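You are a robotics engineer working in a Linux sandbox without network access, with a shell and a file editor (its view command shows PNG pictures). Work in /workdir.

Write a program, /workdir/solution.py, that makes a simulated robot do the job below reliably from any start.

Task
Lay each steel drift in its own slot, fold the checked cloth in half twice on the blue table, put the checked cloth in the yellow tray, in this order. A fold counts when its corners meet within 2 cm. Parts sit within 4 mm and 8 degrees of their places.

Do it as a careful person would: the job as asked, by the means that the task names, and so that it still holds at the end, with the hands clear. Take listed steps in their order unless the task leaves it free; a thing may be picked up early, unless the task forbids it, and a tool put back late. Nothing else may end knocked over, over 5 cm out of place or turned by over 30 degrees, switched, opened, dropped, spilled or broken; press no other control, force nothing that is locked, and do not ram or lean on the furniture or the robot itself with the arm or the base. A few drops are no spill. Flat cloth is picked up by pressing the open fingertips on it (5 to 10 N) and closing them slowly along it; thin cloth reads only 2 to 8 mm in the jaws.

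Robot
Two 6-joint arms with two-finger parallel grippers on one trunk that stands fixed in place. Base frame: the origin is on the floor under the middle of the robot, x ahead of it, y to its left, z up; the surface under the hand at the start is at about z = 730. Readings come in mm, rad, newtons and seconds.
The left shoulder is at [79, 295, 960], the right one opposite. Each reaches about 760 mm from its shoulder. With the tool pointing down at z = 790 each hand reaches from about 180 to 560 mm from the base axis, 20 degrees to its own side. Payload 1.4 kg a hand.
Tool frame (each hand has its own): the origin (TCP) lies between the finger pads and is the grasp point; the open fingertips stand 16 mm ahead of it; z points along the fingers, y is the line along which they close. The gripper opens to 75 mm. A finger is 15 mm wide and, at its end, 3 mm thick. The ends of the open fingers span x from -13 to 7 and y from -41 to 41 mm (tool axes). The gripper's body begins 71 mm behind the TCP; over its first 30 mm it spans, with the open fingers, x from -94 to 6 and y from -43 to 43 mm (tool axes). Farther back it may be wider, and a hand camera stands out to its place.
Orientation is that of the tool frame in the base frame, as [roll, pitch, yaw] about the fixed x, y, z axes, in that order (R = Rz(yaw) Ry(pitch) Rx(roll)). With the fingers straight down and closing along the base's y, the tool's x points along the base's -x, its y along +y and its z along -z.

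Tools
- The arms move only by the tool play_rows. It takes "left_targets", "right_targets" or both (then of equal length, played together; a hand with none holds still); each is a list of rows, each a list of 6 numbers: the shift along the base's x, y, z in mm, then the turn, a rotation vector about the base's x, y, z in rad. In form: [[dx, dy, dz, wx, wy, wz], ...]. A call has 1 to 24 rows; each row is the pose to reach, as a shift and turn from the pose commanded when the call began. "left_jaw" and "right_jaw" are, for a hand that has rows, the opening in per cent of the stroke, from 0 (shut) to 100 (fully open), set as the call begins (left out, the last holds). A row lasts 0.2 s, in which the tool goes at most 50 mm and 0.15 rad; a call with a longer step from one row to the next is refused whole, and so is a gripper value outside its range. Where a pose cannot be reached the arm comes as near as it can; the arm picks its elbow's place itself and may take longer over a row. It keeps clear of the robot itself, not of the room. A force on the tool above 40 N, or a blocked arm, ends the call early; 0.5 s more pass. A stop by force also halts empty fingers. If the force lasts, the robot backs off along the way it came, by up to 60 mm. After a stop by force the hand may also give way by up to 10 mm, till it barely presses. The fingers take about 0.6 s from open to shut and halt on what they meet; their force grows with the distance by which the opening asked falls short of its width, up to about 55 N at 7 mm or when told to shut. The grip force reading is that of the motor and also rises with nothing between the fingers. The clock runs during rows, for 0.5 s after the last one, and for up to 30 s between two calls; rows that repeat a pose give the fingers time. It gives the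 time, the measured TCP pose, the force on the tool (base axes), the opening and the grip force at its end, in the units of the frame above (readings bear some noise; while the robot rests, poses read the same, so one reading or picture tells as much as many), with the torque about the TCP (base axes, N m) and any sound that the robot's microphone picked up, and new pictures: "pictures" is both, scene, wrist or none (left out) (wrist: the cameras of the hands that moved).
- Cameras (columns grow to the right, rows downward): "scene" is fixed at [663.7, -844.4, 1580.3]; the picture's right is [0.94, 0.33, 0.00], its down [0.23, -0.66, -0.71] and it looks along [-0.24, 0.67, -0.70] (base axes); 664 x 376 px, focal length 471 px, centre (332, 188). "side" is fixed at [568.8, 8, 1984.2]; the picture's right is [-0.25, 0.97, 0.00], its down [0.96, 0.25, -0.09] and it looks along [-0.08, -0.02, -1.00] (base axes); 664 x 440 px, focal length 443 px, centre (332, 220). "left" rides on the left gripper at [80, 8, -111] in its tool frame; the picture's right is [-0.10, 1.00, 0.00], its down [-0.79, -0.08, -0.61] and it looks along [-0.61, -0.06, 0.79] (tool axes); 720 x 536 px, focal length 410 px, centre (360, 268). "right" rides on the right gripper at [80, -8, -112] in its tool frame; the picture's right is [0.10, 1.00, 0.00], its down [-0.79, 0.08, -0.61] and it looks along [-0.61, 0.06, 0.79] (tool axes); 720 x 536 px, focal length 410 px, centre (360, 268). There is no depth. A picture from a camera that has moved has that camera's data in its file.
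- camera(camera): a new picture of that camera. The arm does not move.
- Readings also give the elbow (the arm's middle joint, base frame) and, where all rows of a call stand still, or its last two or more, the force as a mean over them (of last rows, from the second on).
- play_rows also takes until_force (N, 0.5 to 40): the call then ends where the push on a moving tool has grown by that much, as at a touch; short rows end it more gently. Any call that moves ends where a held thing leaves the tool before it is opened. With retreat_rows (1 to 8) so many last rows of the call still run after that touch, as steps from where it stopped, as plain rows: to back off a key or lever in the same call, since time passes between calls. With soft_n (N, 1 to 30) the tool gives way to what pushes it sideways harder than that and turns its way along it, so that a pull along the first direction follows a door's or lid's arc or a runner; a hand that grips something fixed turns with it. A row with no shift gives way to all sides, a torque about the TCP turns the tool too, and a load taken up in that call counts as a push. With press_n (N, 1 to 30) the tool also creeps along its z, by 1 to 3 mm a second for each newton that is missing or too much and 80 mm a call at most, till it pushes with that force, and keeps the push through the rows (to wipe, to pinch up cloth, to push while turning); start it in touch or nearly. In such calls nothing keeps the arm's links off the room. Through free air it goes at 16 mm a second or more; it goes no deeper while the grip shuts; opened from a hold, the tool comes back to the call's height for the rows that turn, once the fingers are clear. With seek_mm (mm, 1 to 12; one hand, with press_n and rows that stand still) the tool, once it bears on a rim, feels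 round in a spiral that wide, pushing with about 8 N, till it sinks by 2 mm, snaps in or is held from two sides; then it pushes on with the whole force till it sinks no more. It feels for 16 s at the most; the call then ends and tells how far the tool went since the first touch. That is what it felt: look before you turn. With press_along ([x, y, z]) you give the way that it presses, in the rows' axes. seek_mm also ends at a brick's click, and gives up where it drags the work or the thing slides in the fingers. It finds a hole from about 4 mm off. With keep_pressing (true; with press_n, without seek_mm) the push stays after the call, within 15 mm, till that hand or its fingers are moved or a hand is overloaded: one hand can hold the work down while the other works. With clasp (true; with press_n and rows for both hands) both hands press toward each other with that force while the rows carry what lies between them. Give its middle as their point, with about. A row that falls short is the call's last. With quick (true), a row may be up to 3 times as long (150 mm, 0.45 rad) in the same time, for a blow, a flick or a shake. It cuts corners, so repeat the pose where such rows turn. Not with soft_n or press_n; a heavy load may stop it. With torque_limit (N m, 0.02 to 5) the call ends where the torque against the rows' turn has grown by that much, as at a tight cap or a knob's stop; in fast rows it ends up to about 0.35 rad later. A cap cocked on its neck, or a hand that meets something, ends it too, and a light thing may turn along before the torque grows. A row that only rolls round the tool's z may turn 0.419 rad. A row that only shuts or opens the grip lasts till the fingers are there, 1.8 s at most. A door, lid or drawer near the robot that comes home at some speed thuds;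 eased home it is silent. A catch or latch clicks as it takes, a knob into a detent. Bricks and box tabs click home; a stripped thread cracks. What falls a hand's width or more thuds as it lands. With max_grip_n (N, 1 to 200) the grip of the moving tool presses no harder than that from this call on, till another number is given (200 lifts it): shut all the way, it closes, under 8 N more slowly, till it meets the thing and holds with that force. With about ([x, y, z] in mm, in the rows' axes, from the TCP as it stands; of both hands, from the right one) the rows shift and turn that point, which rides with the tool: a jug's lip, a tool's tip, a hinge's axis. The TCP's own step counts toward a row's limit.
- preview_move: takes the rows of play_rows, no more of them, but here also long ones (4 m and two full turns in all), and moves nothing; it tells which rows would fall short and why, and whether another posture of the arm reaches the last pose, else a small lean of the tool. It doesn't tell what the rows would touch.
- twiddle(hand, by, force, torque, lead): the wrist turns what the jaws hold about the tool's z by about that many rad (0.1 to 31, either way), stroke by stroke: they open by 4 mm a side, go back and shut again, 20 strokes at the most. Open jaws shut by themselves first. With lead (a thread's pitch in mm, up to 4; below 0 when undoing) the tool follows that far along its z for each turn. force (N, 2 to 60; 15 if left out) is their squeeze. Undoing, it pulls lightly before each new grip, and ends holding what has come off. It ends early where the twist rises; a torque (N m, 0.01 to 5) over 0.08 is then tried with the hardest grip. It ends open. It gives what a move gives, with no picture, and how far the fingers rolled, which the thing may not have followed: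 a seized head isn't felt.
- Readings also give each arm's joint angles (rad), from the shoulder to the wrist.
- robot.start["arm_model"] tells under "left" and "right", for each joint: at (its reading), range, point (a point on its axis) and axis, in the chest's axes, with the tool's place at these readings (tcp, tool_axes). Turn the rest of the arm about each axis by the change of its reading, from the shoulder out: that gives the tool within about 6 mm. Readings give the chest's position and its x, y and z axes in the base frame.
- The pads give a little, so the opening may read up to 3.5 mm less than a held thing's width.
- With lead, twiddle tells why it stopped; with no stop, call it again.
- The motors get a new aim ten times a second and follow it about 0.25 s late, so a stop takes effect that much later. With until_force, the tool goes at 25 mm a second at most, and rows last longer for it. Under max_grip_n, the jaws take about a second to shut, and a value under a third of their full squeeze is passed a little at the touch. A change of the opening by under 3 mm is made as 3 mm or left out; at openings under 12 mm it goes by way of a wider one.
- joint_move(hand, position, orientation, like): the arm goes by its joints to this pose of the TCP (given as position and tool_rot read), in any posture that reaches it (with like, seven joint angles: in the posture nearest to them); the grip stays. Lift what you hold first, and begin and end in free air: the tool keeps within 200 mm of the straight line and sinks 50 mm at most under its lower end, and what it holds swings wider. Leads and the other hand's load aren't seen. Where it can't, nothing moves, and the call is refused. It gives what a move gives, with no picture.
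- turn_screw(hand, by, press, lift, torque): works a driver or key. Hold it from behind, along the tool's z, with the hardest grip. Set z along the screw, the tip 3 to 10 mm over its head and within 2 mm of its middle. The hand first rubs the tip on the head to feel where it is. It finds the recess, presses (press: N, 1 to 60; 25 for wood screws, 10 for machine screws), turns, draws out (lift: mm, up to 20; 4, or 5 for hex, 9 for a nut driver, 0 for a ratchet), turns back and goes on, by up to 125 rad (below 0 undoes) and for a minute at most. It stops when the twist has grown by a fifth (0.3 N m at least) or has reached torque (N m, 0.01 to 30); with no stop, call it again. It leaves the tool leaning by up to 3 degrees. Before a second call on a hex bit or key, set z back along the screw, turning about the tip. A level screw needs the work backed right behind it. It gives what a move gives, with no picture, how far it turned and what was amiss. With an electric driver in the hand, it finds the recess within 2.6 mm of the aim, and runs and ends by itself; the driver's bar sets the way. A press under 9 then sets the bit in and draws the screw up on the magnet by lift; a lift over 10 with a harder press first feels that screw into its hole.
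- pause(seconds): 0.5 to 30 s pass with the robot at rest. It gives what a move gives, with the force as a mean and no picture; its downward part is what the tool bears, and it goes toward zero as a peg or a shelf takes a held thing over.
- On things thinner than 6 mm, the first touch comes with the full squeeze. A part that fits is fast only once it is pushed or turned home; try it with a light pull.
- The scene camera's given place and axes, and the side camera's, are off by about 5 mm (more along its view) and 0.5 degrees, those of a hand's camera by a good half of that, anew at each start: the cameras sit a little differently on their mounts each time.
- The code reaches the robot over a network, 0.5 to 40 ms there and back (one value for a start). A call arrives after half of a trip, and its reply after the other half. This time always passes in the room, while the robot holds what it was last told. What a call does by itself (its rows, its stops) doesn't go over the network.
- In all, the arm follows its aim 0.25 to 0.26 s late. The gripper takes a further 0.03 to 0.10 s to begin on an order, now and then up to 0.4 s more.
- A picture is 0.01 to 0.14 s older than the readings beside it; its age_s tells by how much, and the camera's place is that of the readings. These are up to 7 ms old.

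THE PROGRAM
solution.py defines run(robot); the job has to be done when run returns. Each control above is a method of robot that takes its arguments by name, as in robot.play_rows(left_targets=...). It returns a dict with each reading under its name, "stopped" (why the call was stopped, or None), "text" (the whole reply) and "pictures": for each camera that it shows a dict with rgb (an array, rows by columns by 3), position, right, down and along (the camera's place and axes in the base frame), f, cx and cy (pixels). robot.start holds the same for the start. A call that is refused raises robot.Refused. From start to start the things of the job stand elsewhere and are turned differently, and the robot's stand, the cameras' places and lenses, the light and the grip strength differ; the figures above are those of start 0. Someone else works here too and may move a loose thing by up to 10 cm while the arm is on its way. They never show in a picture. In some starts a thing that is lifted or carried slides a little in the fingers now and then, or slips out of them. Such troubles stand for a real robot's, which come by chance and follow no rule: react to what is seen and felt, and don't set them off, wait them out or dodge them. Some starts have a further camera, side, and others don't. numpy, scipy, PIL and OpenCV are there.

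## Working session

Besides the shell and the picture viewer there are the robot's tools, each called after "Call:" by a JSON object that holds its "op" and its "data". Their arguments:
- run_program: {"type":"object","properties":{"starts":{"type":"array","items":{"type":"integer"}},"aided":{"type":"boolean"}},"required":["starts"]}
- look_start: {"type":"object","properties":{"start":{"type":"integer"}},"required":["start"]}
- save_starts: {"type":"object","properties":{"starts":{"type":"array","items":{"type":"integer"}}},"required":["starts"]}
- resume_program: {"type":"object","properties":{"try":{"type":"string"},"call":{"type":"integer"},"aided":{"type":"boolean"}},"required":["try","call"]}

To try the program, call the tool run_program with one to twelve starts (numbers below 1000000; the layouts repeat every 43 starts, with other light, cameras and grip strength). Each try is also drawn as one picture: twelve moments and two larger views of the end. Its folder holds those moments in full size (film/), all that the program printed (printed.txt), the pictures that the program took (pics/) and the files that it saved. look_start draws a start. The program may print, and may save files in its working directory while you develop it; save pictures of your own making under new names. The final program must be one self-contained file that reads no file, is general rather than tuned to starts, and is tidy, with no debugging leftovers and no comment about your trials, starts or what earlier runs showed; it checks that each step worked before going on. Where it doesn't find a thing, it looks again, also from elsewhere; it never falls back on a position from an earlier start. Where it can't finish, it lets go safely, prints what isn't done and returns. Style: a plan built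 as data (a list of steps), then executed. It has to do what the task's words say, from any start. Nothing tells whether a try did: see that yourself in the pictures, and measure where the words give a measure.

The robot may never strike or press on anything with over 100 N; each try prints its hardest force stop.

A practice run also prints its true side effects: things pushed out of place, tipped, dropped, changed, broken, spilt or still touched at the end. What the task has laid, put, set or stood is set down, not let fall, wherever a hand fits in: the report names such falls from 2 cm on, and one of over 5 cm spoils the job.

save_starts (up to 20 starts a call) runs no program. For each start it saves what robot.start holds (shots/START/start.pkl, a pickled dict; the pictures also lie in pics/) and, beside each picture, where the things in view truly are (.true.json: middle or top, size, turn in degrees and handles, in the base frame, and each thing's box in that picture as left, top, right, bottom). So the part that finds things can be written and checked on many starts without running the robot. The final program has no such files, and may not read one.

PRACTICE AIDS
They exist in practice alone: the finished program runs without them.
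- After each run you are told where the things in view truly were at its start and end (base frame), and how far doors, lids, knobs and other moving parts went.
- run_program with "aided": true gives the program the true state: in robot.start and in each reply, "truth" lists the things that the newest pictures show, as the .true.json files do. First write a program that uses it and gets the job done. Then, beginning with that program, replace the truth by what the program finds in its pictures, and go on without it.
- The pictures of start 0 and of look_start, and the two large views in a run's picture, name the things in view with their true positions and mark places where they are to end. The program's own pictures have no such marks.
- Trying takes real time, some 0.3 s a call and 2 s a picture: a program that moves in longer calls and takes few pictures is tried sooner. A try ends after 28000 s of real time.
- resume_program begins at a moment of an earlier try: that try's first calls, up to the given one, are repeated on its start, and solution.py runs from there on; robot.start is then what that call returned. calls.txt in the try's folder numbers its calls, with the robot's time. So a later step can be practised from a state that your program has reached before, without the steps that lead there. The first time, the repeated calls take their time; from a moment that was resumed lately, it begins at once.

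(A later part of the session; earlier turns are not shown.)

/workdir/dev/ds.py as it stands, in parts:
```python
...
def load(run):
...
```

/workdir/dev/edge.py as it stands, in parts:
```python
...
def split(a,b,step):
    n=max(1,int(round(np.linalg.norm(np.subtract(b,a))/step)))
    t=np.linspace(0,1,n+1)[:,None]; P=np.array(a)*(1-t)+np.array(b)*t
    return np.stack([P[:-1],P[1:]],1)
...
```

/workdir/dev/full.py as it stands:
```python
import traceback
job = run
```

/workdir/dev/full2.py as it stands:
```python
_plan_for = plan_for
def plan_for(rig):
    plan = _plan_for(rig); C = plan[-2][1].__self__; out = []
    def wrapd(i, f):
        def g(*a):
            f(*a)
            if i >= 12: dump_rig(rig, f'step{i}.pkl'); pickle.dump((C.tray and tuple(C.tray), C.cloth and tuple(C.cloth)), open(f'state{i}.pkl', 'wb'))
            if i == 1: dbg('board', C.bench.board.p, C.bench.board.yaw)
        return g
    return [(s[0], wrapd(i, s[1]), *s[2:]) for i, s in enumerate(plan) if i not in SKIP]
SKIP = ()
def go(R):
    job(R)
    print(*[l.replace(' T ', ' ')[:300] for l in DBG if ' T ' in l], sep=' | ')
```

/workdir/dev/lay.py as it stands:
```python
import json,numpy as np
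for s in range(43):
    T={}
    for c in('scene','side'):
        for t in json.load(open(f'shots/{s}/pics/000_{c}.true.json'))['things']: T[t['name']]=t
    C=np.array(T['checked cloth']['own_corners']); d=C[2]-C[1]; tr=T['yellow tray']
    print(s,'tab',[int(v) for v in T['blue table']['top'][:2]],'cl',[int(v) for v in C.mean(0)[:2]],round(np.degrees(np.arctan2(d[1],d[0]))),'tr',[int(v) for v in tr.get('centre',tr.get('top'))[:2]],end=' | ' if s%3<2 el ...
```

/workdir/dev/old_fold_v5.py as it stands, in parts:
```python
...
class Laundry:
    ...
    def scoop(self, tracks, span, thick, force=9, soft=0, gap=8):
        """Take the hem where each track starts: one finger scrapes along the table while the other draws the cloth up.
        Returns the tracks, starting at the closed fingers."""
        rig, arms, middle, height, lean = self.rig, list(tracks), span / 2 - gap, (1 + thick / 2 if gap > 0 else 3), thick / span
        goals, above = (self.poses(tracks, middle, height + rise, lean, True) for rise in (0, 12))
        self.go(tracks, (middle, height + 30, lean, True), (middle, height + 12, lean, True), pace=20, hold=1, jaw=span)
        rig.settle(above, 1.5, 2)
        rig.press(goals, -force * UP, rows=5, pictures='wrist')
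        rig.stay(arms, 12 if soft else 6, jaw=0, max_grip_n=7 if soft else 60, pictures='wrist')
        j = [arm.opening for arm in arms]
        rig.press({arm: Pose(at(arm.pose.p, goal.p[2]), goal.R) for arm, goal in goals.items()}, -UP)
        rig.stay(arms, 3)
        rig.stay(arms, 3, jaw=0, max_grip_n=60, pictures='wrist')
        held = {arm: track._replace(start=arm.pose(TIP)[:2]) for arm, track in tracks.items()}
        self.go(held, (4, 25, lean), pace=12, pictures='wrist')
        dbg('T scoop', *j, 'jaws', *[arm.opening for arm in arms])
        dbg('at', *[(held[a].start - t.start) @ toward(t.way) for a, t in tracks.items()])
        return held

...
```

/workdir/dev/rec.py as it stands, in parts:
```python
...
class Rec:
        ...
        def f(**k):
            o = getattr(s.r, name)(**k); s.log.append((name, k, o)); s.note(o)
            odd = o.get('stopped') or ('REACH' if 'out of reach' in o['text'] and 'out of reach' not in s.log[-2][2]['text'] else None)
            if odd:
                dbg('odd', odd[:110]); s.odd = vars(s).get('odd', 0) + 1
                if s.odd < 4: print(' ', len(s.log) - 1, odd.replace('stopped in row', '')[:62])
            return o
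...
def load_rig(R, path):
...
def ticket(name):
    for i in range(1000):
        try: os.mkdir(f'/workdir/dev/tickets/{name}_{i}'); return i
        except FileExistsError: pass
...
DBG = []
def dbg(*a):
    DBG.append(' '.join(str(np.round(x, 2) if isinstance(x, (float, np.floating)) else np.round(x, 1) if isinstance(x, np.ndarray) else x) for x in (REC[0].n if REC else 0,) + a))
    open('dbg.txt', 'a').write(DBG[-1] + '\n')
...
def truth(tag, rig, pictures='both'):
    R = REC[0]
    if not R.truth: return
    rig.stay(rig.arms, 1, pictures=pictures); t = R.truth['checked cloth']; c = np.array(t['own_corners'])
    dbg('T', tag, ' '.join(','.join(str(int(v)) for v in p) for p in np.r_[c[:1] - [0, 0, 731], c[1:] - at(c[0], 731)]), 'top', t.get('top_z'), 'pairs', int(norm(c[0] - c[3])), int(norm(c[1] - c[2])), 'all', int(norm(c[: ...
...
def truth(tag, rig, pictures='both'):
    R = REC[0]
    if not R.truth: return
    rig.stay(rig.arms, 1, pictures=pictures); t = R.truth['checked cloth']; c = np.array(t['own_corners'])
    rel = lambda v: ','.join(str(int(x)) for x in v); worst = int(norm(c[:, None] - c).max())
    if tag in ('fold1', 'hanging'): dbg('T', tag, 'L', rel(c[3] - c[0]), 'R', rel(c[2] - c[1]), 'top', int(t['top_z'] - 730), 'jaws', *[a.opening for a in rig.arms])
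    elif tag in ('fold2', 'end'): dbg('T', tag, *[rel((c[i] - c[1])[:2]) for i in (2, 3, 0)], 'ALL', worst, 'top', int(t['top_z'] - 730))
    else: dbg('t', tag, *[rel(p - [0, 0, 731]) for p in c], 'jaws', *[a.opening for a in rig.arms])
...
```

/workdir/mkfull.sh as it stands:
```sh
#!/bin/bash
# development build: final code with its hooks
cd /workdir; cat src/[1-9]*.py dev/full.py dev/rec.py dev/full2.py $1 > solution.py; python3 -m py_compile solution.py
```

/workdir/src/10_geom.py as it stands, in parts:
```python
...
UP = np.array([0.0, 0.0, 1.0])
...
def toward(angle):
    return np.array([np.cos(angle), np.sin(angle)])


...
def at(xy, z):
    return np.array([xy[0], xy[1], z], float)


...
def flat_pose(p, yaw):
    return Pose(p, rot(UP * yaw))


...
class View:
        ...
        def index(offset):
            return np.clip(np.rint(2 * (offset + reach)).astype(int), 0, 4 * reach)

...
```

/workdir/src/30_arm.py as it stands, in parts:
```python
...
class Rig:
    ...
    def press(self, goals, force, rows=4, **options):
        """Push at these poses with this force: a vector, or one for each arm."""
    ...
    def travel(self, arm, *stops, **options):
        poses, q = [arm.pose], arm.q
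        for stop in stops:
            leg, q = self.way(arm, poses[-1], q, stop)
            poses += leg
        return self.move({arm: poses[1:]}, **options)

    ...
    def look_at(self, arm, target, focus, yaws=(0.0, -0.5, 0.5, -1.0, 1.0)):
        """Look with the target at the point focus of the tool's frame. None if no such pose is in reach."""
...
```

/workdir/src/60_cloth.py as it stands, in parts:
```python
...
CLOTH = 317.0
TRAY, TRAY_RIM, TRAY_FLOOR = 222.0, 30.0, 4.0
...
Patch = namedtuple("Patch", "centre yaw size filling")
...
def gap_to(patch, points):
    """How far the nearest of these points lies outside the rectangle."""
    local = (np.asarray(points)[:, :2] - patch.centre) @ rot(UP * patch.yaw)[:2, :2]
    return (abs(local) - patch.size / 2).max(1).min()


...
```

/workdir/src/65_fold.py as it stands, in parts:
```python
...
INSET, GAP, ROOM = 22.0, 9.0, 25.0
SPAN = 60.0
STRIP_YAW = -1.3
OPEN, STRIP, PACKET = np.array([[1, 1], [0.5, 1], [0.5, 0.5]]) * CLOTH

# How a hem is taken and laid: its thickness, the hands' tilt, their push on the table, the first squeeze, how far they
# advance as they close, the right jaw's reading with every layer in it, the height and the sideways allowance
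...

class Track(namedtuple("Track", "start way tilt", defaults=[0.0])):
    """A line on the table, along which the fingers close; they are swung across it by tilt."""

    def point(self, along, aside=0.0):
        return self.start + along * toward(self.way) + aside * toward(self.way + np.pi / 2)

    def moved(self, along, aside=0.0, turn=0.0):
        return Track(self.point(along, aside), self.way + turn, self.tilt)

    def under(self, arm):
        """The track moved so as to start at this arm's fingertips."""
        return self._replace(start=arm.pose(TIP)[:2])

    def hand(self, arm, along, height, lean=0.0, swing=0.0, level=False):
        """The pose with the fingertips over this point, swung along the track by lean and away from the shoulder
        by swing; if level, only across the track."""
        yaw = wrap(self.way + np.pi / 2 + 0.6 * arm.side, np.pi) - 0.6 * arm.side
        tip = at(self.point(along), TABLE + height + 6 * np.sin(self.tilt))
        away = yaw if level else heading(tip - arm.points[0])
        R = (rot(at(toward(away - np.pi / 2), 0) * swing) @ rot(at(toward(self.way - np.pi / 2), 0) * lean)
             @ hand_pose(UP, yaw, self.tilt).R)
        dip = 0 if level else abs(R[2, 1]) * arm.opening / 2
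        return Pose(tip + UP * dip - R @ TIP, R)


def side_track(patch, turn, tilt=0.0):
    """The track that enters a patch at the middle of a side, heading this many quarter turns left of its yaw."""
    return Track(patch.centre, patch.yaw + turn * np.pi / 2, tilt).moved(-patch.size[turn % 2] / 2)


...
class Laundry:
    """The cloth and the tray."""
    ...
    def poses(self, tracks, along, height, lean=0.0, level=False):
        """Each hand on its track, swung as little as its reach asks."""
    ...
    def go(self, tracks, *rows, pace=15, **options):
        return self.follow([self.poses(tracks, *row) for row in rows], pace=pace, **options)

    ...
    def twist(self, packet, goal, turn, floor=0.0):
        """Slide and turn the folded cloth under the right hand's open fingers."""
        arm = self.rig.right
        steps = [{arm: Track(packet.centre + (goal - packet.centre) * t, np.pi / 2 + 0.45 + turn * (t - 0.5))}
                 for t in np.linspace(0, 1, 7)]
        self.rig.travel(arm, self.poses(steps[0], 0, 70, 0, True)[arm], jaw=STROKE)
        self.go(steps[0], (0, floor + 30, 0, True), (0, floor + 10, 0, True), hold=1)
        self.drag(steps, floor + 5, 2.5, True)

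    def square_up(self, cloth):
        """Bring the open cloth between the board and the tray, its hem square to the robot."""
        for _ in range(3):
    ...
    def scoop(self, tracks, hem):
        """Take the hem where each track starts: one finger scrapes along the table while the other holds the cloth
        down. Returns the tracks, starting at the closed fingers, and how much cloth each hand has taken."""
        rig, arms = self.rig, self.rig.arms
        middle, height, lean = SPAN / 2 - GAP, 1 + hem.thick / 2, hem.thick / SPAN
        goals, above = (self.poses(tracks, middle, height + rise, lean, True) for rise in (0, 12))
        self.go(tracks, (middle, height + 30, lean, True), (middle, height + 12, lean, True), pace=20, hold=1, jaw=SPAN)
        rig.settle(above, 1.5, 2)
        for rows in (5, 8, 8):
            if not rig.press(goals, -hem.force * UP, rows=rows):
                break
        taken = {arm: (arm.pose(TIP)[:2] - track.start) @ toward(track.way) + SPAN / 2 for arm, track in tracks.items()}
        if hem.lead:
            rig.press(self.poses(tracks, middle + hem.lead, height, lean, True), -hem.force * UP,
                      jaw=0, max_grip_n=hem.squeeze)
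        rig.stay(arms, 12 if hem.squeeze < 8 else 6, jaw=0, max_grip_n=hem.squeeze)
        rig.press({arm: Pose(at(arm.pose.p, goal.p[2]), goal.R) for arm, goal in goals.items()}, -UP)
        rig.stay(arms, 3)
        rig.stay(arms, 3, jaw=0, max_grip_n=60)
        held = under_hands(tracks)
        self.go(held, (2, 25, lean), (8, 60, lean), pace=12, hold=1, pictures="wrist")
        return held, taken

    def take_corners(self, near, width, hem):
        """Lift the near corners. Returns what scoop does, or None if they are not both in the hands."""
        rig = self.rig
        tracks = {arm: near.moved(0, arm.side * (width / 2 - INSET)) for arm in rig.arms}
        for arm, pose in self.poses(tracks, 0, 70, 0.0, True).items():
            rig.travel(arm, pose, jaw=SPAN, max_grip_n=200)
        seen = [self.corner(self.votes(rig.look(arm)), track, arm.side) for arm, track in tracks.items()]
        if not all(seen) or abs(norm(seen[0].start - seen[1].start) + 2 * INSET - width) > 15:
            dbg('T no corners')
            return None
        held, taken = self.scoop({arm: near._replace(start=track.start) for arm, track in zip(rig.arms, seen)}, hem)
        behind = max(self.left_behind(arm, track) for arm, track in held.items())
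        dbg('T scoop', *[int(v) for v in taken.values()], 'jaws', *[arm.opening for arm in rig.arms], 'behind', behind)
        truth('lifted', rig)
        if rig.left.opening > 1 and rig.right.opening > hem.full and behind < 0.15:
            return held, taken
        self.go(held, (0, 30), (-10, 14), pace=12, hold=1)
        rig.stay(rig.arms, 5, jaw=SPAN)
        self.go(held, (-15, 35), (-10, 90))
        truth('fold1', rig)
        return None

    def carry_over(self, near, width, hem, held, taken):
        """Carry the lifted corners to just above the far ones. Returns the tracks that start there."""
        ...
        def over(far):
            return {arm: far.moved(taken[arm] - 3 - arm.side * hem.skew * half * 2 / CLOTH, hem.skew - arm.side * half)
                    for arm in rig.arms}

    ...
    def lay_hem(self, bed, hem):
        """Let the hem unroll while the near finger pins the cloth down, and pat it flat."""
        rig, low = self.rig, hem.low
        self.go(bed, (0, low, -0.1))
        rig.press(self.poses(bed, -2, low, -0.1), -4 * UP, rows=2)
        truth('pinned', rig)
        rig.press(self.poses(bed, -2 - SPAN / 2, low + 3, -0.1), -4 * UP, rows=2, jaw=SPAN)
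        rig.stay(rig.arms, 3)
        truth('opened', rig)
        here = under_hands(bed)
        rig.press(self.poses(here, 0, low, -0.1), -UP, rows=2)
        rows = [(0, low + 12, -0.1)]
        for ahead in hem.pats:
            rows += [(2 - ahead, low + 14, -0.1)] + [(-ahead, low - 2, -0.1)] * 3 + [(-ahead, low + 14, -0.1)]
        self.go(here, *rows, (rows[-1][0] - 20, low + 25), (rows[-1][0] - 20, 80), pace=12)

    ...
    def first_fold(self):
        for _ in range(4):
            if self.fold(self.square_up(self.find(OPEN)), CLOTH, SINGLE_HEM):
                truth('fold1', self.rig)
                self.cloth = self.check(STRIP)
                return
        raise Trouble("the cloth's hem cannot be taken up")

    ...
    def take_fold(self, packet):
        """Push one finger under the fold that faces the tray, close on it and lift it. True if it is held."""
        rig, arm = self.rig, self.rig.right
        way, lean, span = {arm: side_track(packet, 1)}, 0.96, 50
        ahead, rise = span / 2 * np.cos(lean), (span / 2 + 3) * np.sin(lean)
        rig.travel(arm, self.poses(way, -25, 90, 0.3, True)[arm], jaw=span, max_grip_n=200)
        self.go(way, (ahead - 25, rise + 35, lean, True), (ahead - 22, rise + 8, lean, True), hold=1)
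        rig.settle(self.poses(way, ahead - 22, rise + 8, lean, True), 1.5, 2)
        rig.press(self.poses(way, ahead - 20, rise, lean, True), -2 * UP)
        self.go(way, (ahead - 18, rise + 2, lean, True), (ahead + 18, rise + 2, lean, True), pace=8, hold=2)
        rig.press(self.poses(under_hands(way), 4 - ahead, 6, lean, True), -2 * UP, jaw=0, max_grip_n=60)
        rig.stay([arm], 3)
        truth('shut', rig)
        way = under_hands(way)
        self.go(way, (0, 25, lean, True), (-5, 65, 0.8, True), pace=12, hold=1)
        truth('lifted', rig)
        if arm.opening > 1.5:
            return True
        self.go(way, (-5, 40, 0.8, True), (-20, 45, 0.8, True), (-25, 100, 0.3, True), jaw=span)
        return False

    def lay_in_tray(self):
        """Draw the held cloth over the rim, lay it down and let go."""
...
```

```bash
cd /workdir && cp src/65_fold.py dev/old_fold_v10.py && python3 - <<'E'
import re
p='src/65_fold.py'; s=open(p).read()
s=s.replace('''SPAN = 60.0
''','')
a=s.index('# How a hem is taken'); b=s.index('class Track')
s=s[:a]+'''# How a hem is taken: its thickness, the hands' opening and tilt, their push on the table and the first squeeze, and the
# right jaw's reading with every layer in it. How it is laid: at what height, with what allowances along the fold's
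# way and across it, and where it is patted flat.
Hem = namedtuple("Hem", "thick span tilt force squeeze full low spare skew pats", defaults=[None] * 5)
SINGLE_HEM = Hem(thick=1, span=60, tilt=0.0, force=9, squeeze=7, full=1.0, low=3, spare=-3, skew=-5, pats=())
DOUBLE_HEM = Hem(thick=3, span=62, tilt=0.47, force=11, squeeze=60, full=5.3, low=7, spare=2, skew=0, pats=(18, 33))
LAST_FOLD = Hem(thick=7, span=50, tilt=0.0, force=7, squeeze=60)


'''+s[b:]
s=s.replace('''        rig, arms = self.rig, self.rig.arms
        middle, height, lean = SPAN / 2 - GAP, 1 + hem.thick / 2, hem.thick / SPAN
''','''        rig, arms, span = self.rig, list(tracks), hem.span
        middle, height, lean = span / 2 - GAP, 1 + hem.thick / 2, hem.thick / span
''')
s=s.replace("pace=20, hold=1, jaw=SPAN)","pace=20, hold=1, jaw=span)").replace("toward(track.way) + SPAN / 2 for","toward(track.way) + span / 2 for")
s=s.replace('''        if hem.lead:
            rig.press(self.poses(tracks, middle + hem.lead, height, lean, True), -hem.force * UP,
                      jaw=0, max_grip_n=hem.squeeze)
''','')
s=s.replace("jaw=SPAN","jaw=hem.span").replace("-2 - SPAN / 2","-2 - hem.span / 2")
s=s.replace('''            return {arm: far.moved(taken[arm] - 3 - arm.side * hem.skew * half * 2 / CLOTH, hem.skew - arm.side * half)
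                    for arm in rig.arms}''','''            slant = hem.skew * half * 2 / CLOTH
            return {arm: far.moved(taken[arm] + hem.spare - arm.side * slant, hem.skew - arm.side * half)
                    for arm in rig.arms}''')
s=s.replace('''        """Push one finger under the fold that faces the tray, close on it and lift it. True if it is held."""
        rig, arm = self.rig, self.rig.right
        way, lean, span = {arm: side_track(packet, 1)}, 0.96, 50
''','''        """Push one finger under the fold that faces the tray, close on it and lift it."""
        rig, arm = self.rig, self.rig.right
        way, lean, span = {arm: side_track(packet, 1)}, 0.96, LAST_FOLD.span
''')
s=s.replace('''        truth('lifted', rig)
        if arm.opening > 1.5:
            return True
        self.go(way, (-5, 40, 0.8, True), (-20, 45, 0.8, True), (-25, 100, 0.3, True), jaw=span)
        return False
''','''        truth('lifted', rig)

    def pinch_fold(self, packet):
        """Take a fold that lies too flat for a finger to get under it."""
        arm = self.rig.right
        way = {arm: side_track(packet, 1)}
        self.rig.travel(arm, self.poses(way, 0, 80, 0.0, True)[arm], jaw=LAST_FOLD.span, max_grip_n=200)
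        self.scoop(way, LAST_FOLD)
        truth('lifted', self.rig)
''')
s=s.replace('''        for _ in range(4):
            if gap_to(self.tray, [self.cloth.centre]) < 0:
                self.twist(self.cloth, self.tray.centre, 0.0, TRAY_FLOOR)
            elif self.take_fold(self.cloth):
                self.lay_in_tray()
            view = self.rig.look_at(self.rig.right, at(''','''        arm = self.rig.right
        for take in (self.take_fold, self.pinch_fold) * 3:
            if gap_to(self.tray, [self.cloth.centre]) < 0:
                self.twist(self.cloth, self.tray.centre, 0.0, TRAY_FLOOR)
            else:
                take(self.cloth)
                if arm.opening > 1:
                    self.lay_in_tray()
            view = self.rig.look_at(arm, at(''')
open(p,'w').write(s)
E
grep -n "SPAN" src/*.py; sed -n 1,30p dev/e42.py; ls -t dev/t8*.py dev/e4*.py | head -3; cat dev/t84.py
```

```text
VAR = [(66, 0), (60, 0), (66, 22), (60, 22)]
def go(R):
    rig = Rig(R); calibrate(rig); dump_rig(rig); B = Workbench(rig); B.find_board(); dbg('board', B.board.p, B.board.yaw)
    k = ticket('z'); order = [VAR[(k + i) % 4] for i in range(4)]
    X['tries'] = [(*v, 99) for v in order[:3]] + [(*order[3], 1)] * 2
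    cloth_job(rig, Laundry(rig, B.board), 0, 4)
dev/t84.py
dev/e42.py
dev/t83.py
import glob,sys,re,numpy as np,pickle,collections
n=collections.Counter()
for d in sorted(glob.glob('runs/0[7-9][0-9]_start*')+glob.glob('runs/1*_start*')):
    try: log=pickle.load(open(d+'/log.pkl','rb'))
    except Exception as e: continue
    prev={}; pz=None; n['runs']+=1
    for i,(nm,k,o) in enumerate(log):
        if 'left_position' not in o: continue
        z=min(o['left_position'][2],o['right_position'][2])
        closed=min(o['left_gripper_width'],o['right_gripper_width'])<20
        if o.get('stopped') and 'left the tool' in o['stopped']:
            w=log[i-1][2].get('left_gripper_width'); n['slip_drift' if w and w>12 and w<25 else 'slip_other']+=1
            if not(w and 12<w<25): print(d,i,o['stopped'][:60],w)
        for t in o.get('truth') or []:
            c=t.get('centre') or t.get('top')
            if c is None: continue
            key=t['name']+str('centre' in t)
            if key in prev and np.hypot(*(np.array(c)-prev[key])[:2])>12 and not closed and pz and not pz[1] and (('cloth' not in key and 'tray' not in key and z>760 and pz[0]>760) or 'tray' in key or (z>790 and pz[0]>790)):
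                n[t['name']]+=1
                if 'drift' not in key: print(d,i,key,prev[key],c,round(z),round(pz[0]))
            prev[key]=np.array(c)
        pz=(z,closed)
print(n)
```

```bash
cd /workdir && cat > dev/res.py <<'E'
def resume_job(R, run, step, last=99):
    rig = load_rig(R, f'/workdir/runs/{run}/step{step}.pkl'); plan = plan_for(rig); C = _LAUNDRY[-1]
    l = [l for l in open(f'/workdir/runs/{run}/dbg.txt') if ' board ' in l][-1]; open('dbg.txt', 'a').write(l)
    v = np.array(re.findall(r'[-\d.]+', l.split('board')[1]), float); C.bench.board = flat_pose(v[:3], v[3])
    C.tray, C.cloth = [s and Patch(*s) for s in pickle.load(open(f'/workdir/runs/{run}/state{step}.pkl', 'rb'))]
    try:
        for i, (aim, f, *a) in list(enumerate(plan))[step + 1:last]: f(*a); dbg('step', i, aim)
    except Exception as e: dbg('T FAILED', repr(e), traceback.format_exc())
    print(*[l.replace(' T ', ' ')[:300] for l in DBG if ' T ' in l], sep=' | ')
_LAUNDRY = []; _linit = Laundry.__init__
def _li(s, *a): _linit(s, *a); _LAUNDRY.append(s)
Laundry.__init__ = _li
E
cat > dev/x1.py <<'E'
SKIP = range(2, 12)
_sf = Laundry.second_fold
def _second(s):
    global DOUBLE_HEM
    k = ticket('a') % 2; DOUBLE_HEM = DOUBLE_HEM._replace(force=(11, 7)[k]); dbg('T var', DOUBLE_HEM.force); _sf(s)
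Laundry.second_fold = _second
E
./mkfull.sh dev/x1.py; python3 dev/lay.py | head -50
```

```text
0 tab [545, -15] cl [494, -94] 8 tr [422, -390] | 1 tab [545, 35] cl [487, -34] 7 tr [429, -353] | 2 tab [595, -15] cl [518, -72] 8 tr [495, -387]
3 tab [545, 35] cl [437, -30] 9 tr [479, -329] | 4 tab [595, 35] cl [516, -30] 11 tr [560, -338] | 5 tab [545, -15] cl [521, -91] 6 tr [504, -377]
6 tab [545, -15] cl [487, -84] 7 tr [534, -403] | 7 tab [545, 35] cl [450, -38] 3 tr [461, -355] | 8 tab [595, 35] cl [564, -28] 2 tr [587, -342]
9 tab [545, 35] cl [487, -34] 7 tr [568, -346] | 10 tab [595, -15] cl [537, -84] 7 tr [522, -403] | 11 tab [595, 35] cl [548, -40] 8 tr [542, -329]
12 tab [595, -15] cl [603, -86] 4 tr [562, -370] | 13 tab [595, 35] cl [537, -34] 7 tr [587, -355] | 14 tab [495, 35] cl [443, -48] 8 tr [374, -344]
15 tab [595, -65] cl [576, -138] 5 tr [439, -448] | 16 tab [595, 35] cl [506, -25] 10 tr [613, -318] | 17 tab [495, 35] cl [480, -16] 5 tr [390, -348]
18 tab [495, -15] cl [437, -84] 7 tr [510, -387] | 19 tab [495, 35] cl [476, -14] 14 tr [377, -344] | 20 tab [545, 85] cl [487, 15] 7 tr [602, -293]
21 tab [495, 35] cl [437, -34] 7 tr [471, -320] | 22 tab [545, -15] cl [487, -84] 7 tr [464, -406] | 23 tab [545, -65] cl [466, -125] 0 tr [386, -449]
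24 tab [545, -15] cl [468, -83] 9 tr [429, -382] | 25 tab [545, -15] cl [494, -92] 8 tr [483, -386] | 26 tab [545, -15] cl [487, -84] 7 tr [488, -407]
27 tab [495, 35] cl [437, -34] 7 tr [396, -344] | 28 tab [545, -15] cl [473, -68] 4 tr [530, -381] | 29 tab [545, -15] cl [470, -66] 6 tr [483, -405]
30 tab [545, -15] cl [487, -84] 7 tr [502, -407] | 31 tab [545, -15] cl [487, -84] 7 tr [557, -367] | 32 tab [595, -65] cl [487, -137] 7 tr [566, -421]
33 tab [595, 85] cl [588, 33] -1 tr [474, -305] | 34 tab [495, 85] cl [428, 27] 7 tr [400, -293] | 35 tab [545, 85] cl [467, 6] 8 tr [529, -282]
36 tab [595, 35] cl [519, -25] 5 tr [511, -344] | 37 tab [495, 35] cl [404, -37] 8 tr [476, -342] | 38 tab [545, 85] cl [471, 20] 7 tr [444, -292]
39 tab [595, 35] cl [582, -30] 6 tr [592, -336] | 40 tab [595, -15] cl [537, -84] 7 tr [541, -387] | 41 tab [545, -15] cl [487, -84] 7 tr [427, -397]
42 tab [545, 35] cl [467, -45] 7 tr [509, -340] | 
```

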